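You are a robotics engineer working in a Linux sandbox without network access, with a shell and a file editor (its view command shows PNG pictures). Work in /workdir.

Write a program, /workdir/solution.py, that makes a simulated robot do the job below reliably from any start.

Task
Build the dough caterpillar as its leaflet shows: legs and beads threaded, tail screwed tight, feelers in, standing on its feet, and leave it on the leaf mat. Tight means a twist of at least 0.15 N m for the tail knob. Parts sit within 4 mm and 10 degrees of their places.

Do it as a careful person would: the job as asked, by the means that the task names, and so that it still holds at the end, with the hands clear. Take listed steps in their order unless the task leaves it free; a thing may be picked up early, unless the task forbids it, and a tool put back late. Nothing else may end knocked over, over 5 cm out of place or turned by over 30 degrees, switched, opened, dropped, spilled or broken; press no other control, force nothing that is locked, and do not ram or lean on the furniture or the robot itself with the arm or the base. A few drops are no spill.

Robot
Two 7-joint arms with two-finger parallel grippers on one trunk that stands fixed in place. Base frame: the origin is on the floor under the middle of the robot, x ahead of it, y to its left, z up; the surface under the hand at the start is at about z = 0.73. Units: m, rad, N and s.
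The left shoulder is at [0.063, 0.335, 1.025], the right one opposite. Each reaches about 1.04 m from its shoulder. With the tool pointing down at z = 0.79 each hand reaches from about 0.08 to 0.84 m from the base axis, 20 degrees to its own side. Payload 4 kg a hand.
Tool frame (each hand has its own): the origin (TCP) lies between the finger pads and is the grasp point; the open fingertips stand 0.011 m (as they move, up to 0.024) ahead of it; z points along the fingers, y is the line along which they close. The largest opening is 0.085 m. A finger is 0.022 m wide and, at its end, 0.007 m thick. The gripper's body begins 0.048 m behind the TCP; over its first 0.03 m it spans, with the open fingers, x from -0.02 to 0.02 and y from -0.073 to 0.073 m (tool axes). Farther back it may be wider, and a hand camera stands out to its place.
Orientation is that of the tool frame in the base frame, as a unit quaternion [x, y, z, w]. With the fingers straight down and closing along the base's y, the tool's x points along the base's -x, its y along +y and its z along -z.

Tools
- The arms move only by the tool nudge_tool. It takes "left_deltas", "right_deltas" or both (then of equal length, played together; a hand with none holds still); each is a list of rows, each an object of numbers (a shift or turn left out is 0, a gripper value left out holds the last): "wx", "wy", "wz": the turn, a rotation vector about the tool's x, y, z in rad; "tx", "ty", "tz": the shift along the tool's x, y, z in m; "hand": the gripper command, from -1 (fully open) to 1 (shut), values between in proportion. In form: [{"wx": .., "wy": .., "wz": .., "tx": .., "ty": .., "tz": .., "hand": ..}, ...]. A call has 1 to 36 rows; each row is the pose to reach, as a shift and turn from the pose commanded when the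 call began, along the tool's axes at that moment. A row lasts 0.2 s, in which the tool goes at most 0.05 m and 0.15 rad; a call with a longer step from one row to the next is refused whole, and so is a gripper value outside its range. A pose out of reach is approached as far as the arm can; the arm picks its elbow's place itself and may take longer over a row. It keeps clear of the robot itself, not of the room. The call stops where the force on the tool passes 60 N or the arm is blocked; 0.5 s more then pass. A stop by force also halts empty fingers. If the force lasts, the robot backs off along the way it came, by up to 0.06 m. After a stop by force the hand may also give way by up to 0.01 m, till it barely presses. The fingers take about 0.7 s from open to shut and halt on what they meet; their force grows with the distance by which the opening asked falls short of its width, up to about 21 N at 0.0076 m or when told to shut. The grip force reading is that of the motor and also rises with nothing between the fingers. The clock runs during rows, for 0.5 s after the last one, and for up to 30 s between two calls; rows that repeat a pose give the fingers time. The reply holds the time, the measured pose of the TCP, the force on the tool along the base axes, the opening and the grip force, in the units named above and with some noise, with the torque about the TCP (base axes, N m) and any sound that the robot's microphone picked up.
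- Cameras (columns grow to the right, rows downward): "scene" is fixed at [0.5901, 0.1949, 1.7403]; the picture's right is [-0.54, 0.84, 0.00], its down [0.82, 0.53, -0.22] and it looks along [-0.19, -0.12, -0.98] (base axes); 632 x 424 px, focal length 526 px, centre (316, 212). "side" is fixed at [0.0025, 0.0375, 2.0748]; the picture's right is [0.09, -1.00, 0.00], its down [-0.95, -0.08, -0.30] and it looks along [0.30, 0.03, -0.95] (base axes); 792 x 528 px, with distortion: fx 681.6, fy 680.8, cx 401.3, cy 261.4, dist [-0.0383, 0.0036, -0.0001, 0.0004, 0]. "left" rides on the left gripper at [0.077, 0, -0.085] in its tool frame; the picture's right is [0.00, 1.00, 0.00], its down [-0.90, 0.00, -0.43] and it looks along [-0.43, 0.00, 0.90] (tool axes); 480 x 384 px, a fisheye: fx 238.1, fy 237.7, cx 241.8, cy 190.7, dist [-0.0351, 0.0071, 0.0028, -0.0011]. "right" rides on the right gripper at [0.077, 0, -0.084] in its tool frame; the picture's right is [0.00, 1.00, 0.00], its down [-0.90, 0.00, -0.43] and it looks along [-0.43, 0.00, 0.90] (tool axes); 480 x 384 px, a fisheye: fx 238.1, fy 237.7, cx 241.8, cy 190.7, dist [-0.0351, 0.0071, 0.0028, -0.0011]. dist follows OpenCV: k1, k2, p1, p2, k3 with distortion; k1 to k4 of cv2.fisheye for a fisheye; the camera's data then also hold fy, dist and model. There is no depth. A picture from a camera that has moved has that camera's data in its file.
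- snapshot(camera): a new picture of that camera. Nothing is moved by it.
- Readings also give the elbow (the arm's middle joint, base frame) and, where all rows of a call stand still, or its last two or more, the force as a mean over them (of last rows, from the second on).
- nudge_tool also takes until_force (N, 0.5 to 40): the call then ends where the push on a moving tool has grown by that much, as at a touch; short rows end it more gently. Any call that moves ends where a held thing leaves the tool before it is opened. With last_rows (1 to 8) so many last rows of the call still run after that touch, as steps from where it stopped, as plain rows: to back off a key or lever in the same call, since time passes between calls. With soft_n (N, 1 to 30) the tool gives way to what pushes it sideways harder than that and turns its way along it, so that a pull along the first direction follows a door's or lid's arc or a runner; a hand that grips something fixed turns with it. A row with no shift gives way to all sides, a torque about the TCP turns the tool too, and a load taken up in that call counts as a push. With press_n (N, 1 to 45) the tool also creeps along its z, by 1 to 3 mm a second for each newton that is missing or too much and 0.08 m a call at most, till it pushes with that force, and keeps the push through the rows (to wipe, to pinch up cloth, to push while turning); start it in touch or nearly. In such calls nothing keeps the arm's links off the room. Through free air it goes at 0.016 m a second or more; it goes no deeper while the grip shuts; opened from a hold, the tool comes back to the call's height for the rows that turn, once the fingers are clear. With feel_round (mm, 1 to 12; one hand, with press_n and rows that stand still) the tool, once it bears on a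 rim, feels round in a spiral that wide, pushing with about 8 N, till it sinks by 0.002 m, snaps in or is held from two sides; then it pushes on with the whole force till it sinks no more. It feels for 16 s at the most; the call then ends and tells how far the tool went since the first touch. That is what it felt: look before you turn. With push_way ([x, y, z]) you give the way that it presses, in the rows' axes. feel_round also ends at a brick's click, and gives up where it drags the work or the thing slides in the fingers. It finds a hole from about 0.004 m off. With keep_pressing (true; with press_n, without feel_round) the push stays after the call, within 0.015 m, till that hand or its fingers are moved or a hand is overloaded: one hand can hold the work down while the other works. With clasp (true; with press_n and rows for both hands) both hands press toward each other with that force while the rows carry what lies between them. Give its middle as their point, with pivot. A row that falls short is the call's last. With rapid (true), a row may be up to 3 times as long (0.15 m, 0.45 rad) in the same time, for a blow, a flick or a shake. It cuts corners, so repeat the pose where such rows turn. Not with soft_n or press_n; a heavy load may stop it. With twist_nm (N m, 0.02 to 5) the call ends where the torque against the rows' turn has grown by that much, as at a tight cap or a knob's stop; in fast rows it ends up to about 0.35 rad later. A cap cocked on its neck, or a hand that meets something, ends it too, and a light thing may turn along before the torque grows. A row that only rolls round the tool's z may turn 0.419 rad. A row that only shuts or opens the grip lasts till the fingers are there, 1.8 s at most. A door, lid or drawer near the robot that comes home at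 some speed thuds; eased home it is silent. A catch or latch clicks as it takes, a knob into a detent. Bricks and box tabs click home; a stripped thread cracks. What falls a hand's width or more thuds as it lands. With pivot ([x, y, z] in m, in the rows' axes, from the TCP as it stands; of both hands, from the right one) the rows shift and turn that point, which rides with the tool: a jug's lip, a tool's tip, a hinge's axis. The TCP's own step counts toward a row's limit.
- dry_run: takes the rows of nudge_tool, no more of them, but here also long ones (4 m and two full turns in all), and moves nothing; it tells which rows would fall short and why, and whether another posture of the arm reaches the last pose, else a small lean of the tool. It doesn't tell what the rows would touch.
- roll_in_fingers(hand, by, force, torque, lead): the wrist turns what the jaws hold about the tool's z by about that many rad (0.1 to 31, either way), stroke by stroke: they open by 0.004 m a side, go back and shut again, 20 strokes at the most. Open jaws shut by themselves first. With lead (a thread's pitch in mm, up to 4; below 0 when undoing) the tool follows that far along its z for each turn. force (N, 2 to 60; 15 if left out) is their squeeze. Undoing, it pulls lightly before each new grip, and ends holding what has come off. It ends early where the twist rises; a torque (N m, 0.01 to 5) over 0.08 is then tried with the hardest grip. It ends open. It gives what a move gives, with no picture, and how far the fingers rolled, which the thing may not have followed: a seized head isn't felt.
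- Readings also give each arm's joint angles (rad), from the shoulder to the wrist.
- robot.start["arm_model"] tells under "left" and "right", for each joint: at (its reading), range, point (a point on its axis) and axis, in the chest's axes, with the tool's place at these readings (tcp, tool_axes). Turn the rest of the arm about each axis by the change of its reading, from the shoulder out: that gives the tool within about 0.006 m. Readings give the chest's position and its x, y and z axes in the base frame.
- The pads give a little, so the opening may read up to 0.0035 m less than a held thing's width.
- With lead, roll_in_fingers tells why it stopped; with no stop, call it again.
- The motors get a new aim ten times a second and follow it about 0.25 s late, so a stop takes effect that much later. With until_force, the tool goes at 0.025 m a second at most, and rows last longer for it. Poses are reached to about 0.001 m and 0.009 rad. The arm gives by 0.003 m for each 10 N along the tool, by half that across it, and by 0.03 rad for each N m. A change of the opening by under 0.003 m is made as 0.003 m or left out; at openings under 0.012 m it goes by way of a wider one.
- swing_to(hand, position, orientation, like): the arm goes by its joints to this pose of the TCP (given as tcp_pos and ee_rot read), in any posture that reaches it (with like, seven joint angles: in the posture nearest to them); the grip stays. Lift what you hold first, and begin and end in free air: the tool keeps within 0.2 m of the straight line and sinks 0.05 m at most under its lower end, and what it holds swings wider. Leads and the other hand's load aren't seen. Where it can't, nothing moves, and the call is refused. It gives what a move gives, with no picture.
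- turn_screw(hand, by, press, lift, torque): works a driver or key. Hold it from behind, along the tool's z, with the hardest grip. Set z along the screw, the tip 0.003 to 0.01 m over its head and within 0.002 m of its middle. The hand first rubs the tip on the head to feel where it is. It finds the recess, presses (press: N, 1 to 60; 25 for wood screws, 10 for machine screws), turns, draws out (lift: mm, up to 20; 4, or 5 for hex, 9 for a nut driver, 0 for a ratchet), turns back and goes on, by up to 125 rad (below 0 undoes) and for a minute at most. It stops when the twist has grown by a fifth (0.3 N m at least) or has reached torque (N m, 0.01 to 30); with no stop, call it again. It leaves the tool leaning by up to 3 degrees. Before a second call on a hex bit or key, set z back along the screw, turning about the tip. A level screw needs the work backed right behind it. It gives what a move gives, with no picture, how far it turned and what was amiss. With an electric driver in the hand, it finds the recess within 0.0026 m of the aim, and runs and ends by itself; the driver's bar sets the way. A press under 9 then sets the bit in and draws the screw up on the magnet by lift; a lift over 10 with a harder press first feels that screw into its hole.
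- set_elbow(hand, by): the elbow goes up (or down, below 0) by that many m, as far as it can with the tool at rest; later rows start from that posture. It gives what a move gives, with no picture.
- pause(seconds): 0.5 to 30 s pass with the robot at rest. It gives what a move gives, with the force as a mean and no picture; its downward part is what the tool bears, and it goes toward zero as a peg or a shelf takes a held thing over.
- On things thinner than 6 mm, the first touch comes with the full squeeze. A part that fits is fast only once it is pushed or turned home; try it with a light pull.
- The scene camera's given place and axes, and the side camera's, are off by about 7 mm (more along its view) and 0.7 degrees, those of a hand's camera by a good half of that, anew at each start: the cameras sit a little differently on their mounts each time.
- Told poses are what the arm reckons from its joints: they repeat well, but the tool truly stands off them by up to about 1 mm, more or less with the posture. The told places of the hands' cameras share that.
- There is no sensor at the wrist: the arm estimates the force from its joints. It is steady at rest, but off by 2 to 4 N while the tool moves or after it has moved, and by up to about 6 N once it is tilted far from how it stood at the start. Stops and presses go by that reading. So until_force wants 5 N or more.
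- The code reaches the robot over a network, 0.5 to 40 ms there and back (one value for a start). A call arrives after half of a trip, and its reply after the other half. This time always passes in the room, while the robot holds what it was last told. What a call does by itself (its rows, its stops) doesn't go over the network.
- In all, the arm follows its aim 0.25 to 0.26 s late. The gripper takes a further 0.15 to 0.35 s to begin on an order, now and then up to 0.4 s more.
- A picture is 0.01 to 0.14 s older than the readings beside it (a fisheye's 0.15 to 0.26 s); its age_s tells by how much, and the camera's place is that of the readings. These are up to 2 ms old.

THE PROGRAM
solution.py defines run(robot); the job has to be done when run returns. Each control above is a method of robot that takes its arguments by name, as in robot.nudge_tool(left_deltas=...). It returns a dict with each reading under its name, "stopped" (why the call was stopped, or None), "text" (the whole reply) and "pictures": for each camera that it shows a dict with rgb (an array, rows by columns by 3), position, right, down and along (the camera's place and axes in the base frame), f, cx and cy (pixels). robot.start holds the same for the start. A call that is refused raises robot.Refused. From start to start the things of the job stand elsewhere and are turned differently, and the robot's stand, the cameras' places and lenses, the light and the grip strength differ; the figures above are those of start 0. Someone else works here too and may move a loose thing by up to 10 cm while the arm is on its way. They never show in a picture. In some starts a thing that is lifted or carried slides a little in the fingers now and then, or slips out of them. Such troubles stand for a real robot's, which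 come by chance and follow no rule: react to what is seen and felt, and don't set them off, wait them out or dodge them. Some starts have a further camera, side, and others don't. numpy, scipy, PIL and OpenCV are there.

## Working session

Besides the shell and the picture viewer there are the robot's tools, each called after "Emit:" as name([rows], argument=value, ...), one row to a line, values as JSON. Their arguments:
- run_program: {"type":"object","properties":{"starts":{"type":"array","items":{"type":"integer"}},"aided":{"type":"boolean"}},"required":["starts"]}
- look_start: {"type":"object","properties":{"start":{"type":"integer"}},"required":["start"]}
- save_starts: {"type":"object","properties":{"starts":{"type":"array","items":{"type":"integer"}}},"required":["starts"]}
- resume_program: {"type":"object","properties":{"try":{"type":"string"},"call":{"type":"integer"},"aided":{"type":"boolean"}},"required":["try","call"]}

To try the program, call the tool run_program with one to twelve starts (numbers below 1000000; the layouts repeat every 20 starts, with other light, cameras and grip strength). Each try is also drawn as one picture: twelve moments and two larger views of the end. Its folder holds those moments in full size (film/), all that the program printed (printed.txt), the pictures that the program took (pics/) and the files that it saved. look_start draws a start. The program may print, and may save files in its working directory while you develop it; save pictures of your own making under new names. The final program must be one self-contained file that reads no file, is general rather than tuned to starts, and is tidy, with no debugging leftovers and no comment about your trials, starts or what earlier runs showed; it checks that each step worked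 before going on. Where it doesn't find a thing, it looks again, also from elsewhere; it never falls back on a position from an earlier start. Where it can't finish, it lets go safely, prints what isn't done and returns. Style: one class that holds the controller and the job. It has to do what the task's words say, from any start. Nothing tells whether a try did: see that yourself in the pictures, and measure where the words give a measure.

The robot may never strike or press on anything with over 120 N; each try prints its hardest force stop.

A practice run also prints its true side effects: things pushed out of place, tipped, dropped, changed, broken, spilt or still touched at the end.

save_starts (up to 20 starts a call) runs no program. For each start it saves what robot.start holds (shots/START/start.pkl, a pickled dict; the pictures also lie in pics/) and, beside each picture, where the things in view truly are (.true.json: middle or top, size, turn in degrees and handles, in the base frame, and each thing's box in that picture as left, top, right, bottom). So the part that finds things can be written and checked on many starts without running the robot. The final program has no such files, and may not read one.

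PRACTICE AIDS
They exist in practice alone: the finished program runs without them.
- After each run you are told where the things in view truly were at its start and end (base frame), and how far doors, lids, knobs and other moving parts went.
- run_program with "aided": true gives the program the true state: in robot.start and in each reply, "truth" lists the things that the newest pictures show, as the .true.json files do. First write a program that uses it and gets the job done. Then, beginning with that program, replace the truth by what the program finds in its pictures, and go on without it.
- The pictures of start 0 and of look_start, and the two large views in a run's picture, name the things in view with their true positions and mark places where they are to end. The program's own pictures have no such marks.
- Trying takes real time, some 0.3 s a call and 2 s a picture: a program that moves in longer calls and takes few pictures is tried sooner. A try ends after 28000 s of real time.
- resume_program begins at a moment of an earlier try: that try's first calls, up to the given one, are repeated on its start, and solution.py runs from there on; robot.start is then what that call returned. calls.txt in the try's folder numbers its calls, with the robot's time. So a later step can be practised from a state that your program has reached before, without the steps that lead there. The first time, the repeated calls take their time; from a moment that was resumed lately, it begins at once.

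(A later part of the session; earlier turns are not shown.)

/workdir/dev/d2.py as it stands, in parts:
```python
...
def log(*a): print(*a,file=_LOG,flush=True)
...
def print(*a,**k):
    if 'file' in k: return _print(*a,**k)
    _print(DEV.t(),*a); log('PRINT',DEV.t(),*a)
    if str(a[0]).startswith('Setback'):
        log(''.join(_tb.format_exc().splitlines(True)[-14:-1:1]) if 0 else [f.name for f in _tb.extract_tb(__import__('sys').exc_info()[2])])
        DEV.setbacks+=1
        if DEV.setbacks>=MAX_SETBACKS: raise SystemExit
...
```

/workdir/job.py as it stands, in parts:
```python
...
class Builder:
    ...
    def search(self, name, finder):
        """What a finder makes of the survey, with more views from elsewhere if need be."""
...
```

View /workdir/v/a.png

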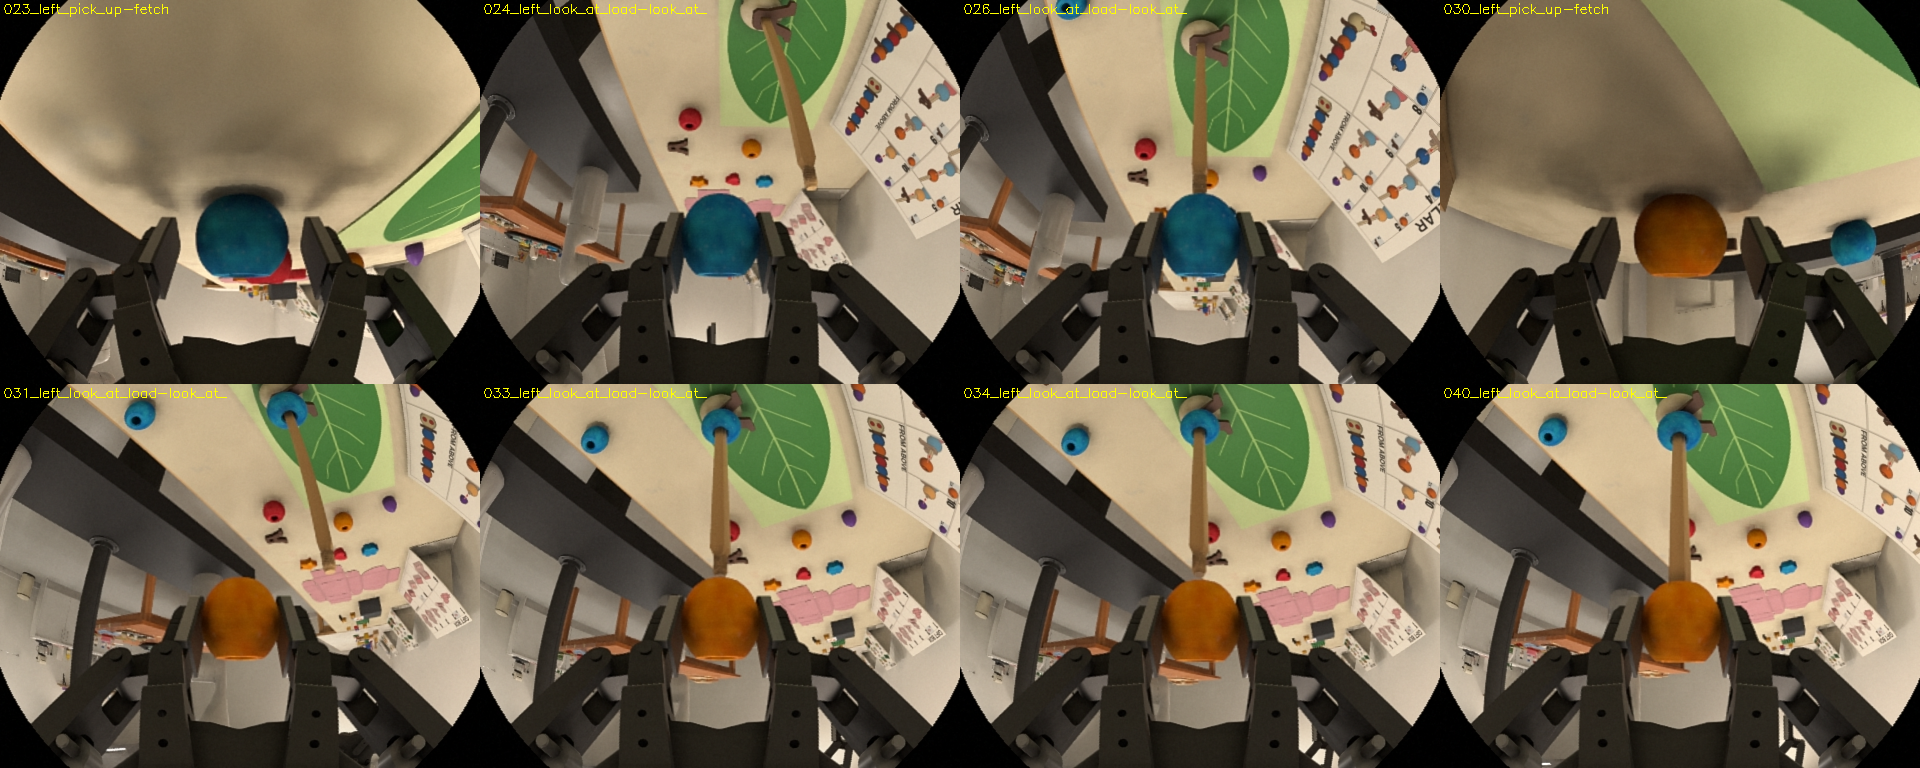

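```bash
cd /workdir; cat > dev/beads.py <<'E'
import re,glob,sys
for f in sorted(sum((glob.glob(f'/workdir/runs/{a}*/log.txt') for a in sys.argv[1:]),[])):
    L=open(f).read().split('\n'); out=[]; kind=None; cur=None
    for l in L:
        m=re.match(r'\s+plan (\w+) (\w+) cost ([\d.]+).*lean (\d+)',l)
        if m: kind=m.groups()
        if 'look' in l and 'pick_up<fetch' in l:
            cur=dict(kind=kind,stops=0,held=[],f=None,low=0); out.append(cur)
        if cur is None: continue
        m=re.search(r'grip .* pick_up \S+ -> (\S+) (\S+)',l)
        if m: cur['f']=m.group(2)
        m=re.match(r'\s+held \[(.*?)\] change \[(.*?)\] w (\S+)(?: true-est \[(.*?)\] tilt (\S+))?',l)
        if m: cur['held'].append((m.group(1).split(),m.group(4),m.group(5)))
        if 'stopped in' in l and 'feel_onto' in l: cur['stops']+=1
        if 'stopped in' in l and 'lower<deliver' in l: cur['low']+=1
    print(f.split('/')[-2])
    for c in out:
        if c['kind'][0] in('blue','orange','red') and len(c['held'])>2:
            h=c['held'][2]; print('   ',c['kind'][0][:3],c['kind'][1][0],'lean',c['kind'][3],'F',c['f'],'pitch',h[0][4],'tilt',h[2],'err',' '.join((h[1] or '').split()),'stops',c['stops'],c['low'],'slid',c['held'][-1][0][2])
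E
python3 dev/beads.py 020 021 024 027
```

```text
020_start0
020_start1
020_start2
020_start4
021_start0
    blu l lean 40 F 2.6 pitch -6.7 tilt 7 err 0.15 2.82 0.16 stops 0 0 slid -1.9
    ora l lean 40 F 2.3 pitch -4.4 tilt 4 err 0.7 1.01 0.01 stops 0 0 slid -1.9
    red r lean 40 F 2.5 pitch -4.7 tilt 5 err -1.61 1.58 0.59 stops 0 0 slid -0.3
021_start1
021_start4
024_start0
024_start1
    blu l lean 40 F 3.2 pitch -2.4 tilt 2 err 0.14 0.46 -0.47 stops 0 1 slid -1.6
024_start2
    blu l lean 40 F 3.3 pitch -4.4 tilt 4 err -0.49 0.53 -0.66 stops 0 0 slid -0.2
    ora r lean 40 F 3.1 pitch -6.5 tilt 7 err 0.73 -0.71 -0.64 stops 0 0 slid 0.2
024_start4
    blu l lean 40 F 2.0 pitch -4.4 tilt 4 err 0.8 0.45 -0.3 stops 0 0 slid -0.4
    ora l lean 40 F 3.2 pitch -3.8 tilt 4 err -0.17 0.4 0.07 stops 0 0 slid 0.1
    red r lean 40 F 2.0 pitch -5.5 tilt 5 err -0.27 0.07 -0.9 stops 0 0 slid -0.1
    blu r lean 40 F 2.6 pitch -4.8 tilt 4 err -0.33 -1.06 -1. stops 0 0 slid 0.1
    ora r lean 0 F 3.3 pitch 0.1 tilt 0 err 0.26 -1.26 0.02 stops 0 0 slid -1.2
027_start0
    blu l lean 40 F 4.0 pitch -9. tilt 9 err -0.31 0.71 -0.58 stops 0 0 slid -0.1
    ora l lean 40 F 4.6 pitch -6.2 tilt 6 err 0.15 0.08 -0.09 stops 8 0 slid 0.7
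027_start1
    blu l lean 40 F 5.2 pitch -6.4 tilt 0 err -0.47 -0.07 -0.4 stops 6 1 slid 11.7
    ora r lean 40 F 3.3 pitch -7.4 tilt 5 err 0.14 0.02 -0.23 stops 0 0 slid 9.5
    red r lean 40 F 4.8 pitch -6.9 tilt 7 err 0.08 -0.97 -0.54 stops 6 3 slid 13.6
    blu r lean 40 F 4.9 pitch -0.1 tilt 0 err 0.16 0.35 -1.62 stops 7 0 slid 5.5
    blu r lean 40 F 4.4 pitch -8.2 tilt 8 err 0.06 -0.26 -0.33 stops 3 0 slid 1.6
    ora l lean 0 F 4.3 pitch 0.1 tilt 0 err -0.18 0.72 0.44 stops 0 0 slid -1.1
027_start2
    blu l lean 40 F 5.5 pitch 0. tilt 0 err 0.26 0.72 -0.87 stops 8 0 slid 8.7
    blu l lean 40 F 4.5 pitch -5.5 tilt 6 err -0.48 0.87 -0. stops 1 0 slid 0.7
    ora r lean 40 F 4.9 pitch -7.2 tilt 7 err 0.37 -0.4 -0.66 stops 8 0 slid 12.
    ora r lean 40 F 4.5 pitch -6.6 tilt 6 err 1. -1.04 -0.12 stops 7 0 slid 8.6
027_start3
027_start5
    blu l lean 40 F 4.7 pitch -3. tilt 3 err 0.04 1.25 -0.73 stops 0 0 slid 0.6
    ora r lean 40 F 5.1 pitch -9.1 tilt 9 err -0.48 0.21 0.25 stops 0 0 slid -0.5
    red r lean 40 F 4.9 pitch -9.8 tilt 10 err 0.57 -1.05 0.46 stops 1 0 slid 4.3
    blu l lean 40 F 5.0 pitch -3.1 tilt 3 err 0.45 -0.54 -0.92 stops 4 0 slid 6.5
    ora l lean 0 F 4.0 pitch 0.1 tilt 0 err 0.6 0.75 -0.76 stops 0 0 slid -0.5
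027_start6
    blu l lean 40 F 4.9 pitch -5.5 tilt 5 err -0.46 0.01 0.07 stops 8 0 slid 2.7
    ora l lean 40 F 4.3 pitch -0.1 tilt 0 err 0.21 -0.09 -0.27 stops 0 0 slid 0.6
027_start7
    blu l lean 40 F 5.0 pitch -3.7 tilt 4 err -0.15 0.89 -1.51 stops 1 1 slid 1.3
    blu r lean 40 F 4.4 pitch -7.5 tilt 5 err 0.5 -0.16 -0.43 stops 8 0 slid 4.5
    blu l lean 40 F 3.7 pitch -0.6 tilt 0 err 0.54 1.54 -1.26 stops 0 0 slid 0.7
    ora r lean 40 F 5.3 pitch -3.6 tilt 4 err 0.4 0.34 -0.3 stops 5 0 slid 3.
027_start8
    blu r lean 40 F 5.5 pitch -0. tilt 0 err -0.9 0.42 -0.56 stops 0 0 slid -0.5
    ora l lean 40 F 4.7 pitch -5.9 tilt 6 err 0.1 -0.14 0.31 stops 0 0 slid -1.2
    red r lean 40 F 4.3 pitch -7.6 tilt 1 err 0.24 0.6 0.53 stops 1 1 slid -0.5
    blu l lean 40 F 5.7 pitch -0. tilt 0 err -0.63 -0.51 -0.63 stops 8 0 slid 5.3
    blu l lean 40 F 4.4 pitch -3.2 tilt 3 err 0.85 0.23 -1. stops 0 0 slid 0.2
    ora r lean 0 F 4.8 pitch 0.2 tilt 0 err -0.5 -0.05 0.52 stops 0 0 slid -0.8
```

```bash
cd /workdir; for r in 021_start0 021_start1 021_start4 024_start0 024_start1 024_start2 024_start4; do echo == $r; grep -E "PRINT|grip .*pick_up 0.03" runs/$r/log.txt | cut -c1-170; done; cat runs/025_start1/printed.txt | head -40; python3 - <<'E'
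import re,glob
for f in sorted(glob.glob('/workdir/runs/02[1-7]*/log.txt')):
    L=open(f).read().split('\n'); cur=None; out=[]
    for l in L:
        m=re.match(r'\s+plan (\w+) (\w+) cost ([\d.]+).*lean (\d+) to .* heading (-?\d+)',l)
        if m: kind=m.groups()
        if 'look' in l and 'pick_up<fetch' in l: cur=dict(kind=kind,stops=0,n=0,w=0); out.append(cur)
        if cur and l.strip().startswith('held'): 
            cur['n']+=1
            if cur['n']==1: cur['w']=re.search(r' w (\S+)',l).group(1)
        if cur and 'stopped in' in l and 'feel_onto' in l: cur['stops']+=1
    print(f[14:24],[(c['kind'][4],c['w'],c['stops']) for c in out if c['kind'][0] in('blue','orange','red') and c['n']>2])
E
```

```text
== 021_start0
      grip [227s c123] left pick_up 0.038 -> 0.0396 2.6
      grip [288s c154] left pick_up 0.038 -> 0.0392 2.3
      grip [467s c250] right pick_up 0.038 -> 0.0396 2.5
PRINT [564s c300] Setback: no head is to be seen.
PRINT [632s c332] Setback: no head is to be seen.
PRINT [700s c364] Setback: no head is to be seen.
PRINT [767s c396] Setback: no head is to be seen.
== 021_start1
PRINT [2271s c1052] Not done: setting up the head, threading the legs and beads, screwing the tail tight, standing it on its feet on the mat, putting in the feelers
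== 021_start4
PRINT [31s c19] Setback: the right hand fell short.
PRINT [52s c30] Setback: the right hand fell short.
PRINT [2200s c1017] Not done: setting up the head, threading the legs and beads, screwing the tail tight, standing it on its feet on the mat, putting in the feelers
== 024_start0
PRINT [152s c86] Setback: the part isn't between the fingers.
PRINT [217s c118] Setback: the part isn't between the fingers.
PRINT [283s c150] Setback: the part isn't between the fingers.
PRINT [351s c183] Setback: the part isn't between the fingers.
== 024_start1
      grip [164s c93] left pick_up 0.038 -> 0.0391 3.2
== 024_start2
      grip [164s c93] left pick_up 0.038 -> 0.0396 3.3
      grip [222s c124] right pick_up 0.038 -> 0.0396 3.1
PRINT [310s c178] Setback: the part isn't between the fingers.
PRINT [375s c210] Setback: the part isn't between the fingers.
PRINT [440s c242] Setback: the part isn't between the fingers.
PRINT [505s c274] Setback: the part isn't between the fingers.
== 024_start4
PRINT [132s c82] Setback: the part isn't between the fingers.
      grip [266s c149] left pick_up 0.038 -> 0.0395 2.0
      grip [325s c180] left pick_up 0.038 -> 0.0393 3.2
      grip [444s c245] right pick_up 0.038 -> 0.0393 2.0
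      grip [501s c277] right pick_up 0.038 -> 0.0393 2.6
      grip [603s c341] right pick_up 0.038 -> 0.0395 3.3
PRINT [910s c472] Setback: no head is to be seen.
PRINT [979s c504] Setback: no head is to be seen.
PRINT [1047s c536] Setback: no head is to be seen.
blue [0.31 0.01 0.75] ask 37 reads 0.0387 3.4
blue [0.33 0.19 0.75] ask 35.5 reads 0.0372 3.8
orange [ 0.38 -0.12  0.75] ask 34.5 reads 0.0363 5.3
orange [0.56 0.32 0.75] ask 33 reads 0.0357 6.7
red [ 0.38 -0.03  0.75] ask 0 reads 0.0205 20.6
021_start0 [('-90', '0.0396', 0), ('-120', '0.0389', 0), ('-30', '0.0392', 0)]
021_start1 []
021_start4 []
024_start0 []
024_start1 [('-120', '0.0391', 0)]
024_start2 [('-119', '0.0393', 0), ('121', '0.0393', 0)]
024_start4 [('-120', '0.0395', 0), ('-120', '0.0393', 0), ('-30', '0.0393', 0), ('90', '0.0393', 0), ('90', '0.0395', 0)]
025_start1 []
026_start4 []
027_start0 [('-90', '0.0371', 0), ('-120', '0.0371', 8)]
027_start1 [('-120', '0.0369', 6), ('120', '0.0363', 0), ('120', '0.0372', 6), ('120', '0.0369', 7), ('121', '0.0363', 3), ('-179', '0.0372', 0)]
027_start2 [('-119', '0.0372', 8), ('-119', '0.0363', 1), ('121', '0.0372', 8), ('117', '0.0372', 7)]
027_start3 []
027_start5 [('-89', '0.0373', 0), ('121', '0.0373', 0), ('121', '0.0373', 1), ('31', '0.0373', 4), ('-89', '0.037', 0)]
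027_start6 [('-120', '0.0359', 8), ('32', '0.0363', 0)]
027_start7 [('-89', '0.0369', 1), ('124', '0.0359', 8), ('-89', '0.0364', 0), ('121', '0.0369', 5)]
027_start8 [('120', '0.0367', 0), ('-120', '0.0367', 0), ('120', '0.0365', 1), ('-120', '0.0367', 8), ('-92', '0.0365', 0), ('88', '0.0367', 0)]
```

```bash
cd /workdir; cut -c1-230 runs/027_start3/log.txt | grep -vE "find_parts|is_there" | sed -n 18,110p; cat runs/027_start3/printed.txt
```

```text
      grip [83s c48] left close_on 0.009 -> 0.0097 0.1
      grip [85s c49] left close_on 0.0058 -> 0.0084 23.1
    look 9 [97s c58] left survey<survey
    look 10 [98s c60] right survey<survey
SURVEY [98s c60] 03:55:53 count 0 body [489.83  99.65 753.  ] -0.3 squared False tight False feelers [] mat [534.5  39.4  -0.3] leaflet 0.054 next ['setting up the head']
    look 11 [110s c64] left face_head<find_turn
      fit face_head score 0.64 shift [-0.87  0.71 -0.35] turn [-0.02 -0.    0.  ] -> [488.97 100.36 752.65]
      turn 0.5 [([0.49, 0.101, 0.864], 0.0)]
      [127s c70] swing_to go_to_lookout<rest left [0.4704, 0.32, 1.1102] F [-0.4, -0.6, -0.5] w 0.0847 []
    look 12 [128s c72] left survey<survey
    look 13 [129s c74] right survey<survey
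SURVEY [129s c74] 03:56:28 count 0 body [488.97 100.36 752.65] 0.5 squared True tight False feelers [] mat [534.5  39.4  -0.3] leaflet 0.054 next ['threading the legs and beads']
    plan leg right cost 1.2 from [ 332.06 -167.41] heading -123 lean 0 to [ 588.88 -100.83  812.  ] heading 180 
    plan leg right cost 7.3 from [337.9  125.13] heading -33 lean 40 to [ 488.97  100.36 1011.65] heading 0 high
    plan leg right cost 1.2 from [ 332.06 -167.41] heading -123 lean 0 to [ 588.88 -100.83  812.  ] heading 180 
    look 14 [140s c78] right fetch<put_by
      fit pick_up score 0.84 shift [-0.05 -0.01 -0.  ] turn [ 0.   -0.   -0.12] -> [ 331.44 -167.    735.  ]
    look 15 [144s c82] right pick_up<fetch
      fit pick_up score 0.64 shift [-0.2  -0.52  0.06] turn [ 0.01 -0.01 -0.15] -> [ 331.23 -167.52  735.06]
      fit pick_up score 0.58 shift [ 0.03 -0.05  0.09] turn [ 0.01 -0.   -0.09] -> [ 331.27 -167.57  735.15]
      grip [147s c84] right pick_up 0.0 -> 0.0279 32.5
    look 16 [151s c87] right look_at_load<look_at_load
      held [-0.5  0.  -0.3 -0.  -0.2 -0. ] change [ 0.1  0.   0.  -0.  -0.2 -0. ] w 0.0279 true-est [0.68 0.32 0.16] tilt 0 yaw 0.0 vs -0
      [166s c94] swing_to go_to_lookout<rest right [0.4701, -0.1699, 1.1103] F [-1.0, 0.2, 0.9] w 0.0847 []
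    look 17 [167s c96] left survey<survey
    look 18 [168s c98] right survey<survey
SURVEY [168s c98] 03:57:23 count 0 body [488.97 100.36 752.65] 0.5 squared True tight False feelers [] mat [534.5  39.4  -0.3] leaflet 0.054 next ['threading the legs and beads']
    plan leg right cost 2.8 from [ 588.08 -101.39] heading -1 lean 40 to [ 488.97  100.36 1011.65] heading 0 
    look 19 [183s c103] right fetch<thread
      fit pick_up score 0.85 shift [-0.  0. -0.] turn [ 0.    0.01 -0.02] -> [ 589.62 -101.58  736.97]
    look 20 [187s c107] right pick_up<fetch
      fit pick_up score 0.83 shift [-0.1   0.09  0.31] turn [-0.   -0.    0.12] -> [ 589.52 -101.49  737.29]
      fit pick_up score 0.88 shift [0.22 0.06 0.21] turn [0.   0.01 0.16] -> [ 589.74 -101.43  737.5 ]
      grip [189s c109] right pick_up 0.0 -> 0.0279 32.6
      [194s c111] nudge_tool look_from_both_sides<feel_onto_rod right [0.4941, 0.0311, 1.0325] F [0.2, -1.2, 0.5] w 0.0 ['stopped in row 4 (right hand): the held thing left the tool; the commanded pose is now the measured one']
      SOUND [194s c111] heard: thud
PRINT [194s c111] Setback: stopped in row 4 (right hand): the held thing left the tool; the commanded pose is now the measured one.
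['build', 'thread', 'deliver', 'lower', 'feel_onto_rod', 'look_from_both_sides', 'move', 'play', 'play']
    look 21 [207s c118] left survey<survey
    look 22 [208s c120] right survey<survey
SURVEY [208s c120] 03:58:04 count 0 body [488.97 100.36 752.65] 0.5 squared False tight False feelers [] mat [534.5  39.4  -0.3] leaflet 0.054 next ['setting up the head']
    look 23 [220s c124] left face_head<find_turn
      fit face_head score 0.65 shift [-0.42 -0.32 -0.1 ] turn [-0.  0.  0.] -> [488.55 100.04 752.55]
      turn 0.3 [([0.49, 0.101, 0.864], 0.0)]
      [237s c130] swing_to go_to_lookout<rest left [0.4701, 0.3198, 1.1105] F [-0.4, 0.3, -1.2] w 0.0847 []
    look 24 [238s c132] left survey<survey
    look 25 [239s c134] right survey<survey
SURVEY [239s c134] 03:58:34 count 0 body [488.55 100.04 752.55] 0.3 squared True tight False feelers [] mat [534.5  39.4  -0.3] leaflet 0.054 next ['threading the legs and beads']
    plan leg right cost 2.1 from [336.92 124.68] heading 146 lean 0 to [ 588.88 -100.83  812.  ] heading 180 high
    plan leg right cost 7.4 from [336.92 124.68] heading -34 lean 40 to [ 488.55  100.04 1011.55] heading 0 high
    plan leg right cost 2.1 from [336.92 124.68] heading 146 lean 0 to [ 588.88 -100.83  812.  ] heading 180 high
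    look 26 [248s c138] right fetch<put_by
      fit pick_up score 0.80 shift [-0.01 -0.01  0.01] turn [-0.   -0.    0.06] -> [337.62 125.18 735.03]
    look 27 [252s c142] right pick_up<fetch
      fit pick_up score 0.66 shift [-0.23 -0.05  0.04] turn [-0.01 -0.01 -0.4 ] -> [337.39 125.13 735.07]
      fit pick_up score 0.63 shift [-0.07 -0.18  0.21] turn [-0.   -0.    0.04] -> [337.32 124.96 735.28]
      grip [255s c144] right pick_up 0.0 -> 0.0279 32.6
    look 28 [261s c147] right look_at_load<look_at_load
      held [-0.5 -0.1  0.  -0.  -0.1 -0.1] change [ 0.1 -0.1 -0.1 -0.  -0.1 -0.1] w 0.0279 true-est [ 1.2  -0.35 -0.1 ] tilt 0 yaw -1.0 vs -1
    look 29 [275s c155] left survey<survey
    look 30 [276s c157] right survey<survey
SURVEY [276s c157] 03:59:20 count 0 body [488.55 100.04 752.55] 0.3 squared True tight False feelers [] mat [534.5  39.4  -0.3] leaflet 0.054 next ['threading the legs and beads']
    plan leg right cost 1.9 from [ 589.15 -101.56] heading -0 lean 40 to [ 488.55  100.04 1011.55] heading 0 
    look 31 [290s c162] right fetch<thread
      fit pick_up score 0.84 shift [-0.01  0.   -0.01] turn [-0.    0.01 -0.  ] -> [ 589.8  -101.19  736.95]
    look 32 [295s c166] right pick_up<fetch
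      fit pick_up score 0.80 shift [-0.07  0.06  0.27] turn [ 0.   -0.    0.08] -> [ 589.73 -101.13  737.23]
      fit pick_up score 0.81 shift [0.13 0.06 0.13] turn [-0.   -0.01  0.05] -> [ 589.86 -101.07  737.36]
      grip [297s c168] right pick_up 0.0 -> 0.0279 32.9
      [300s c169] nudge_tool deliver<thread right [0.5341, -0.015, 0.8766] F [0.1, 1.1, -0.1] w 0.0 ['stopped in row 9 (right hand): the held thing left the tool; the commanded pose is now the measured one']
PRINT [300s c169] Setback: stopped in row 9 (right hand): the held thing left the tool; the commanded pose is now the measured one.
['build', 'thread', 'deliver', 'move', 'play', 'play']
    look 33 [315s c176] left survey<survey
    look 34 [316s c178] right survey<survey
SURVEY [316s c178] 04:00:00 count 0 body [488.55 100.04 752.55] 0.3 squared False tight False feelers [] mat [534.5  39.4  -0.3] leaflet 0.054 next ['setting up the head']
      off [326s c180] travel<face_head left [ 1.   0.1 -1.5 -0.1  0.3  0.1] q [1.65 0.79 0.58 2.26 1.38 0.47 0.31]
    look 35 [327s c182] left face_head<find_turn
      fit face_head score 0.64 shift [-0.36  0.18 -0.12] turn [-0.04 -0.01  0.  ] -> [488.19 100.22 752.43]
      turn -0.3 [([0.49, 0.101, 0.864], 0.0)]
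      [344s c188] swing_to go_to_lookout<rest left [0.4697, 0.3199, 1.1102] F [-0.5, 0.2, -0.4] w 0.0847 []
    look 36 [345s c190] left survey<survey
    look 37 [346s c192] right survey<survey
SURVEY [346s c192] 04:00:30 count 0 body [488.19 100.22 752.43] -0.3 squared True tight False feelers [] mat [534.5  39.4  -0.3] leaflet 0.054 next ['threading the legs and beads']
    plan leg left cost 22.2 from [468.96 389.85] heading -35 lean 0 to [ 588.88 -100.83  812.  ] heading 180 high
    plan leg left cost 26.0 from [468.96 389.85] heading 145 lean 40 to [ 488.19  100.22 1011.43] heading -0 high
    plan leg left cost 22.2 from [468.96 389.85] heading -35 lean 0 to [ 588.88 -100.83  812.  ] heading 180 high
    look 38 [354s c196] left fetch<put_by
      fit pick_up score 0.74 shift [-0.01  0.    0.  ] turn [ 0.    0.   -0.01] -> [468.4  389.39 735.  ]
    look 39 [358s c200] left pick_up<fetch
      fit pick_up score 0.53 shift [ 0.64  0.16 -0.01] turn [0.01 0.   0.59] -> [469.04 389.56 735.  ]
      fit pick_up score 0.49 shift [ 0.19  0.09 -0.03] turn [ 0.01  0.01 -0.17] -> [469.23 389.65 734.97]
      grip [361s c202] left pick_up 0.0 -> 0.0279 32.9
    look 40 [371s c206] left look_at_load<look_at_load
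[194s c111] Setback: stopped in row 4 (right hand): the held thing left the tool; the commanded pose is now the measured one.
[300s c169] Setback: stopped in row 9 (right hand): the held thing left the tool; the commanded pose is now the measured one.
[379s c210] Setback: the left hand fell short.
[381s c212] Setback: the left hand fell short.
given up
```

View /workdir/runs/027_start3/film.png

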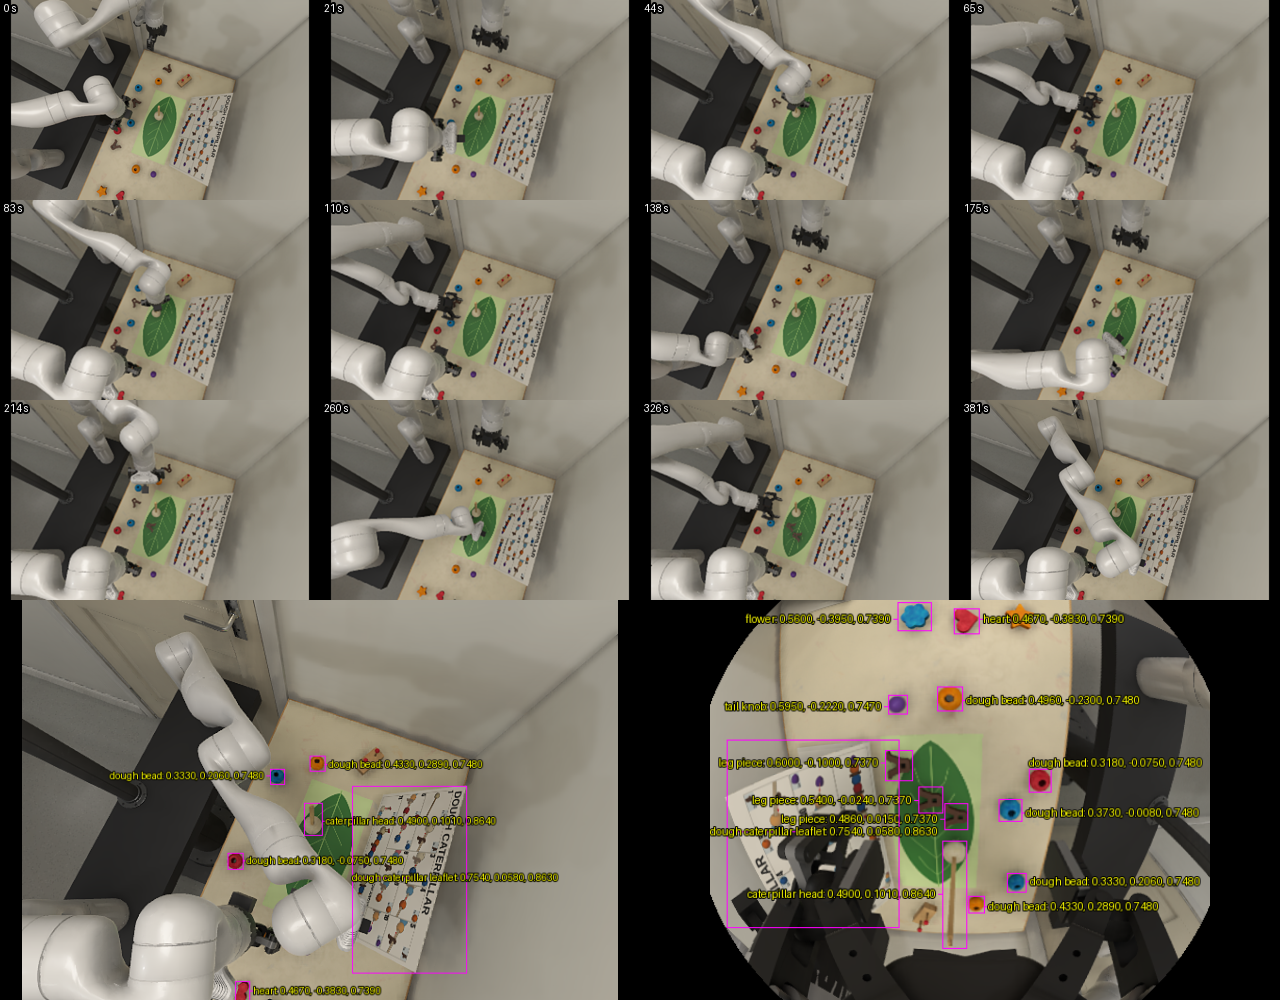

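```bash
cd /workdir; cut -c1-230 runs/027_start3/log.txt | tail -12; echo; echo == 6; cut -c1-220 runs/027_start6/log.txt | grep -vE "is_there|fit pick_up|look [0-9]+ .*(survey|look_at)|held \[|feel_onto_rod<lower" | sed -n 1,200p
```

```text
    look 39 [358s c200] left pick_up<fetch
      fit pick_up score 0.53 shift [ 0.64  0.16 -0.01] turn [0.01 0.   0.59] -> [469.04 389.56 735.  ]
      fit pick_up score 0.49 shift [ 0.19  0.09 -0.03] turn [ 0.01  0.01 -0.17] -> [469.23 389.65 734.97]
      grip [361s c202] left pick_up 0.0 -> 0.0279 32.9
    look 40 [371s c206] left look_at_load<look_at_load
      held [ 0.5 -0.   0.1  0.   0.2 -0. ] change [ 0.1 -0.  -0.   0.   0.2 -0. ] w 0.0279 true-est [ 0.    0.03 -1.38] tilt 4 yaw 0.0 vs -0
      off [374s c208] set_down<stand left [ 1.   0.4 -2.  -0.1  0.1 -0.1] q [ 0.71  1.16  0.05  0.81 -0.05  1.16 -0.66]
PRINT [379s c210] Setback: the left hand fell short.
['build', 'survey', 'survey', 'rest', 'move', 'play', 'play']
PRINT [381s c212] Setback: the left hand fell short.
['build', 'survey', 'survey', 'rest', 'move', 'play', 'play']
END [381s c212] 04:01:12

== 6
      [14s c5] swing_to go_to_lookout<rest left [0.4696, 0.3203, 1.1099] F [-2.0, 1.0, 0.0] w 0.0853 []
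SURVEY [29s c18] 03:53:53 count 0 body [517.6  -12.97 752.88] -0.0 squared False tight False feelers [] mat [535.1  40.3   0.2] leaflet 0.026 next ['setting up the head']
      grip [40s c21] right take_top 0.039 -> 0.0397 0.0
    look 4 [41s c23] right take_top<set_head
      fit find_top score 0.83 shift [-1.15 -0.21 -0.07] turn [ 0.12 -0.04 -0.01] -> [516.48 -13.14 996.8 ]
      grip [47s c27] right close_on 0.0058 -> 0.008 20.9
SURVEY [66s c39] 03:54:39 count 0 body [489.97 100.2  753.  ] 0.2 squared False tight False feelers [] mat [535.1  40.3   0.2] leaflet 0.026 next ['setting up the head']
    look 7 [78s c43] left face_head<find_turn
      fit face_head score 0.64 shift [ 0.01 -1.62 -0.16] turn [-0.01 -0.   -0.  ] -> [489.98  98.58 752.84]
      turn -0.4 [([0.492, 0.1, 0.864], 0.0)]
      [95s c49] swing_to go_to_lookout<rest left [0.4696, 0.3198, 1.1102] F [-1.9, -0.6, -0.4] w 0.0853 []
SURVEY [97s c53] 03:55:13 count 0 body [489.98  98.58 752.84] -0.4 squared True tight False feelers [] mat [535.1  40.3   0.2] leaflet 0.026 next ['threading the legs and beads']
      find_parts leg 2 views: [([356.8, 302.3], -171, 'up'), ([350.2, -245.2], 53, 'up'), ([316.9, 89.0], -14, 'up')]
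    plan leg right cost 1.3 from [316.95  89.01] heading 166 lean 0 to [590.5  -99.53 812.  ] heading -180 
    plan leg right cost 2.0 from [316.95  89.01] heading -14 lean 40 to [ 489.98   98.58 1011.84] heading -0 
    plan leg right cost 2.0 from [316.95  89.01] heading -14 lean 40 to [ 489.98   98.58 1011.84] heading -0 
    look 10 [111s c58] right fetch<thread
      find_parts leg 1 views: [([315.0, 89.1], -14, 'up'), ([354.3, 302.3], -171, 'up')]
    look 11 [116s c62] right pick_up<fetch
      grip [118s c64] right pick_up 0.0 -> 0.0279 40.8
      fit find_top score 0.86 shift [0.48 1.63 0.16] turn [ 0.02  0.1  -0.03] -> [490.46 100.22 997.  ]
SURVEY [160s c86] 03:56:36 count 1 body [490.46 100.22 752.84] -0.4 squared True tight False feelers [] mat [535.1  40.3   0.2] leaflet 0.026 next ['threading the legs and beads']
      find_parts blue 2 views: [([332.8, -10.6], -1, 'up'), ([333.1, 170.0], 1, 'up'), ([557.3, -390.9], -29, 'LYING')]
    plan blue right cost 0.9 from [332.78 -10.57] heading 89 lean 0 to [590.5  -99.53 825.  ] heading 90 
    plan blue left cost 1.6 from [333.06 170.01] heading -119 lean 40 to [ 490.46  100.22 1024.84] heading -120 
    plan blue left cost 1.6 from [333.06 170.01] heading -119 lean 40 to [ 490.46  100.22 1024.84] heading -120 
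    look 17 [178s c90] left fetch<thread
      find_parts blue 1 views: [([333.3, 171.3], 1, 'up')]
    look 18 [182s c94] left pick_up<fetch
      grip [185s c96] left pick_up 0.035 -> 0.0359 4.9
      fit find_top score 0.76 shift [ 2.3  -0.39  1.09] turn [0.04 0.02 0.  ] -> [492.76  99.83 997.92]
      [259s c154] nudge_tool set_down<deliver left [0.3387, 0.1797, 0.8027] F [-1.5, 1.3, 6.3] w 0.0359 ['stopped in row 6 (left hand): the force on the tool passed its limit at 60 N (the readings are from after the ']
PRINT [259s c154] Setback: stopped in row 6 (left hand): the force on the tool passed its limit at 60 N (the readings are from after the stop); the commanded pose is now the measured one.
['build', 'thread', 'deliver', 'set_down', 'move', 'play', 'play']
      off [266s c157] go_to_lookout<rest left [ 0.   1.5  0.5  0.2 -0.2  0. ] q [ 0.08  0.23  0.08  1.38 -0.02  1.52 -1.57]
      off [274s c163] go_to_lookout<search left [ 0.3  1.4  1.3  0.1 -0.3  0.2] q [ 0.05  0.47 -0.21  1.06  0.09  1.63 -0.23]
SURVEY [280s c168] 03:59:35 count 2 body [332.98 171.46 752.91] -3.6 squared False tight False feelers [] mat [535.1  40.3   0.2] leaflet 0.026 next ['setting up the head']
    look 32 [285s c172] left take_top<set_head
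      fit find_top score 0.74 shift [ 0.58  1.59 -0.12] turn [0.   0.02 0.01] -> [333.54 173.06 996.78]
      grip [292s c176] left close_on 0.0058 -> 0.0076 25.4
      off [299s c179] shift_work<set_head left [-0.5 -0.1 -2.  -0.2 -0.2 -0.2] q [ 0.42  0.48 -0.1   1.46  0.05  1.19 -2.11]
      off [304s c182] go_to_lookout<rest left [-0.3  1.6  0.7  0.2  0.3  0.3] q [ 0.05  0.24  0.03  1.38 -0.    1.52 -1.58]
SURVEY [308s c187] 04:00:11 count 2 body [489.97 100.2  753.  ] 0.2 squared False tight False feelers [] mat [535.1  40.3   0.2] leaflet 0.026 next ['setting up the head']
    look 35 [320s c191] left face_head<find_turn
      fit face_head score 0.62 shift [-0.29 -2.91  0.09] turn [-0.02 -0.   -0.  ] -> [489.67  97.29 753.09]
      turn 0.6 [([0.491, 0.098, 0.864], 0.0)]
SURVEY [335s c200] 04:00:37 count 2 body [489.67  97.29 753.09] 0.6 squared True tight False feelers [] mat [535.1  40.3   0.2] leaflet 0.026 next ['threading the legs and beads']
      find_parts orange 2 views: [([452.8, 338.4], 1, 'up'), ([484.1, -216.3], 1, 'up')]
    plan orange right cost 0.7 from [ 484.06 -216.32] heading 121 lean 0 to [590.5  -99.53 825.  ] heading 120 
    plan orange right cost 1.6 from [ 484.06 -216.32] heading 61 lean 40 to [ 489.67   97.29 1025.09] heading 61 
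    plan orange right cost 1.6 from [ 484.06 -216.32] heading 61 lean 40 to [ 489.67   97.29 1025.09] heading 61 
    look 38 [355s c204] right fetch<thread
      find_parts orange 1 views: [([484.4, -215.8], -3, 'up')]
    look 39 [359s c208] right pick_up<fetch
PRINT [362s c210] Setback: the right hand doesn't hold its part.
['build', 'thread', 'fetch', 'pick_up', 'check_grip']
      off [367s c212] rest<survey right [-0.4  1.6 -0.3  0.  -0.   0.1] q [ 0.21  0.06  0.53  2.01 -0.83  1.05 -1.41]
SURVEY [373s c218] 04:01:26 count 2 body [489.67  97.29 753.09] 0.6 squared False tight False feelers [] mat [535.1  40.3   0.2] leaflet 0.026 next ['setting up the head']
    look 42 [384s c222] left face_head<find_turn
      fit face_head score 0.62 shift [-0.3  -0.28 -0.01] turn [-0.04 -0.01  0.  ] -> [489.38  97.01 753.09]
      turn 1.6 [([0.491, 0.098, 0.864], 0.0)]
      [401s c228] swing_to go_to_lookout<rest left [0.47, 0.3198, 1.1102] F [-2.1, 1.4, -0.1] w 0.0853 []
SURVEY [403s c232] 04:01:55 count 2 body [489.38  97.01 753.09] 1.6 squared True tight False feelers [] mat [535.1  40.3   0.2] leaflet 0.026 next ['threading the legs and beads']
      find_parts orange 2 views: [([453.1, 338.5], 0, 'up'), ([484.1, -215.6], 154, 'LYING')]
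    plan orange right cost 1.6 from [ 484.07 -215.65] heading -26 lean 50 to [590.5  -99.53 825.  ] heading -60 
    plan orange left cost 1.7 from [453.14 338.54] heading 60 lean 40 to [ 489.38   97.01 1025.09] heading 32 
    plan orange left cost 1.7 from [453.14 338.54] heading 60 lean 40 to [ 489.38   97.01 1025.09] heading 32 
    look 45 [427s c237] left fetch<thread
      find_parts orange 1 views: [([453.6, 338.7], 1, 'up')]
    look 46 [431s c241] left pick_up<fetch
      grip [433s c243] left pick_up 0.035 -> 0.0363 4.3
      fit find_top score 0.76 shift [1.26 0.98 0.57] turn [-0.09 -0.01 -0.02] -> [490.63  97.99 997.65]
SURVEY [471s c265] 04:03:36 count 3 body [490.63  97.99 753.09] 1.6 squared True tight False feelers [] mat [535.1  40.3   0.2] leaflet 0.026 next ['threading the legs and beads']
      find_parts leg 2 views: [([356.9, 302.8], -171, 'up'), ([350.3, -244.6], 53, 'up')]
    plan leg right cost 1.7 from [ 350.31 -244.59] heading -127 lean 0 to [590.5  -99.53 812.  ] heading -180 
    plan leg left cost 21.6 from [356.93 302.81] heading -171 lean 40 to [ 490.63   97.99 1012.09] heading 2 
    plan leg right cost 1.7 from [ 350.31 -244.59] heading -127 lean 0 to [590.5  -99.53 812.  ] heading -180 
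    look 52 [482s c269] right fetch<put_by
      find_parts leg 1 views: [([349.5, -245.0], 53, 'up')]
    look 53 [486s c273] right pick_up<fetch
      grip [488s c275] right pick_up 0.0 -> 0.0279 40.6
SURVEY [507s c288] 04:04:25 count 3 body [490.63  97.99 753.09] 1.6 squared True tight False feelers [] mat [535.1  40.3   0.2] leaflet 0.026 next ['threading the legs and beads']
      find_parts leg 2 views: [([356.9, 302.8], -172, 'up'), ([590.3, -99.0], -1, 'up')]
    plan leg right cost 4.7 from [590.26 -99.  ] heading -1 lean 40 to [ 490.63   97.99 1012.09] heading 2 
    look 57 [521s c293] right fetch<thread
      find_parts leg 1 views: [([590.5, -99.0], 0, 'up')]
    look 58 [526s c297] right pick_up<fetch
      grip [528s c299] right pick_up 0.0 -> 0.0279 41.4
      fit find_top score 0.73 shift [-1.28  0.74  0.33] turn [-0.03 -0.03 -0.04] -> [489.36  98.73 997.41]
      [566s c318] swing_to go_to_lookout<rest right [0.4703, -0.17, 1.1102] F [0.0, 0.2, 0.0] w 0.0853 []
SURVEY [568s c322] 04:05:45 count 4 body [489.36  98.73 753.09] 1.6 squared True tight False feelers [] mat [535.1  40.3   0.2] leaflet 0.026 next ['threading the legs and beads']
      find_parts red 2 views: [([310.2, -83.6], -1, 'up')]
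    plan red right cost 0.9 from [310.18 -83.56] heading 89 lean 0 to [590.5  -99.53 825.  ] heading 90 
    plan red right cost 1.6 from [310.18 -83.56] heading 119 lean 40 to [ 489.36   98.73 1025.09] heading 122 
    plan red right cost 1.6 from [310.18 -83.56] heading 119 lean 40 to [ 489.36   98.73 1025.09] heading 122 
    look 64 [586s c326] right fetch<thread
      find_parts red 1 views: [([309.9, -82.7], 1, 'up')]
    look 65 [591s c330] right pick_up<fetch
PRINT [594s c332] Setback: the right hand doesn't hold its part.
['build', 'thread', 'fetch', 'pick_up', 'check_grip']
SURVEY [604s c340] 04:06:40 count 4 body [489.36  98.73 753.09] 1.6 squared False tight False feelers [] mat [535.1  40.3   0.2] leaflet 0.026 next ['setting up the head']
    look 68 [617s c344] left face_head<find_turn
      fit face_head score 0.53 shift [-0.17 -1.44 -0.02] turn [-0.05 -0.01 -0.  ] -> [489.19  97.3  753.07]
      turn 1.0 [([0.491, 0.098, 0.864], 0.0)]
      [634s c350] swing_to go_to_lookout<rest left [0.4699, 0.3196, 1.1102] F [-1.6, 0.1, -1.0] w 0.0853 []
SURVEY [636s c354] 04:07:18 count 4 body [489.19  97.3  753.07] 1.0 squared True tight False feelers [] mat [535.1  40.3   0.2] leaflet 0.026 next ['threading the legs and beads']
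      find_parts red 2 views: [([309.6, -83.2], -2, 'up')]
    plan red right cost 0.9 from [309.57 -83.22] heading 88 lean 0 to [590.5  -99.53 825.  ] heading 90 
    plan red right cost 1.6 from [309.57 -83.22] heading 118 lean 40 to [ 489.19   97.3  1025.07] heading 121 
    plan red right cost 1.6 from [309.57 -83.22] heading 118 lean 40 to [ 489.19   97.3  1025.07] heading 121 
    look 71 [654s c358] right fetch<thread
      find_parts red 1 views: []
PRINT [654s c358] Setback: the red is no longer where it was.
['build', 'thread', 'fetch']
END [654s c358] 04:07:49
```

```bash
cd /workdir; grep -h "close_on" runs/02[4-7]*/log.txt | awk '{print $5,$6,$7,$8,$9}' | sort | uniq | awk '{printf "%s %s->%s:%s | ", $1=="close_on"?"":$1,$2,$4,$5}'; echo; for s in 0 1 2 3 5 6 7 8; do echo -n "$s: "; grep -h "pick_up 0.0 " runs/027_start$s/log.txt | head -1 | awk '{print $NF}'; done
```

```text
 0->0.0312:25.6 |  0->0.0312:25.8 |  0->0.0317:25.2 |  0->0.0317:25.4 |  0->0.0317:25.5 |  0->0.0317:25.6 |  0->0.0317:25.7 |  0->0.0317:26.0 |  0->0.0317:26.2 |  0->0.0317:26.3 |  0->0.032:25.2 |  0->0.032:25.8 |  0->0.032:26.4 |  0.0->0.0308:34.4 |  0.0->0.0316:25.6 |  0.0->0.0316:25.7 |  0.0->0.0316:25.8 |  0.0->0.0316:26.2 |  0.0->0.0316:26.3 |  0.0->0.0316:34.5 |  0.0->0.0316:34.6 |  0.0->0.0316:34.8 |  0.0->0.0316:35.1 |  0.0->0.0316:35.4 |  0.0->0.0317:25.4 |  0.0->0.0317:25.6 |  0.0->0.0317:25.7 |  0.0->0.0317:25.8 |  0.0->0.0317:25.9 |  0.0->0.0317:26.2 |  0.0->0.0319:25.8 |  0.0->0.0319:26.0 |  0.0->0.0319:26.1 |  0.0->0.0319:26.3 |  0.0->0.032:26.0 |  0.0->0.0321:34.5 |  0.0->0.0321:34.8 |  0.0055->0.0083:13.0 |  0.0055->0.0083:8.2 |  0.0055->0.0084:9.6 |  0.0055->0.0087:9.8 |  0.0058->0.0076:25.4 |  0.0058->0.008:20.9 |  0.0058->0.0081:22.4 |  0.0058->0.0083:11.7 |  0.0058->0.0083:13.2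 |  0.0058->0.0083:9.7 |  0.0058->0.0084:16.7 |  0.0058->0.0084:19.5 |  0.0058->0.0084:20.5 |  0.0058->0.0084:23.1 |  0.009->0.0096:0.0 |  0.009->0.0096:1.5 |  0.009->0.0097:0.1 |  0.009->0.0099:0.1 |  0.009->0.0116:11.8 |  0.009->0.012:11.1 |  0.0433->0.0512:18.7 |  0.0465->0.0512:14.2 |  0.0465->0.0515:11.6 |  0.0465->0.0515:11.9 |  0.0465->0.0515:12.1 |  0.0465->0.0516:15.6 | 
0: 20.7
1: 25.9
2: 23.0
3: 32.5
5: 26.2
6: 40.8
7: 39.6
8: 34.7
```

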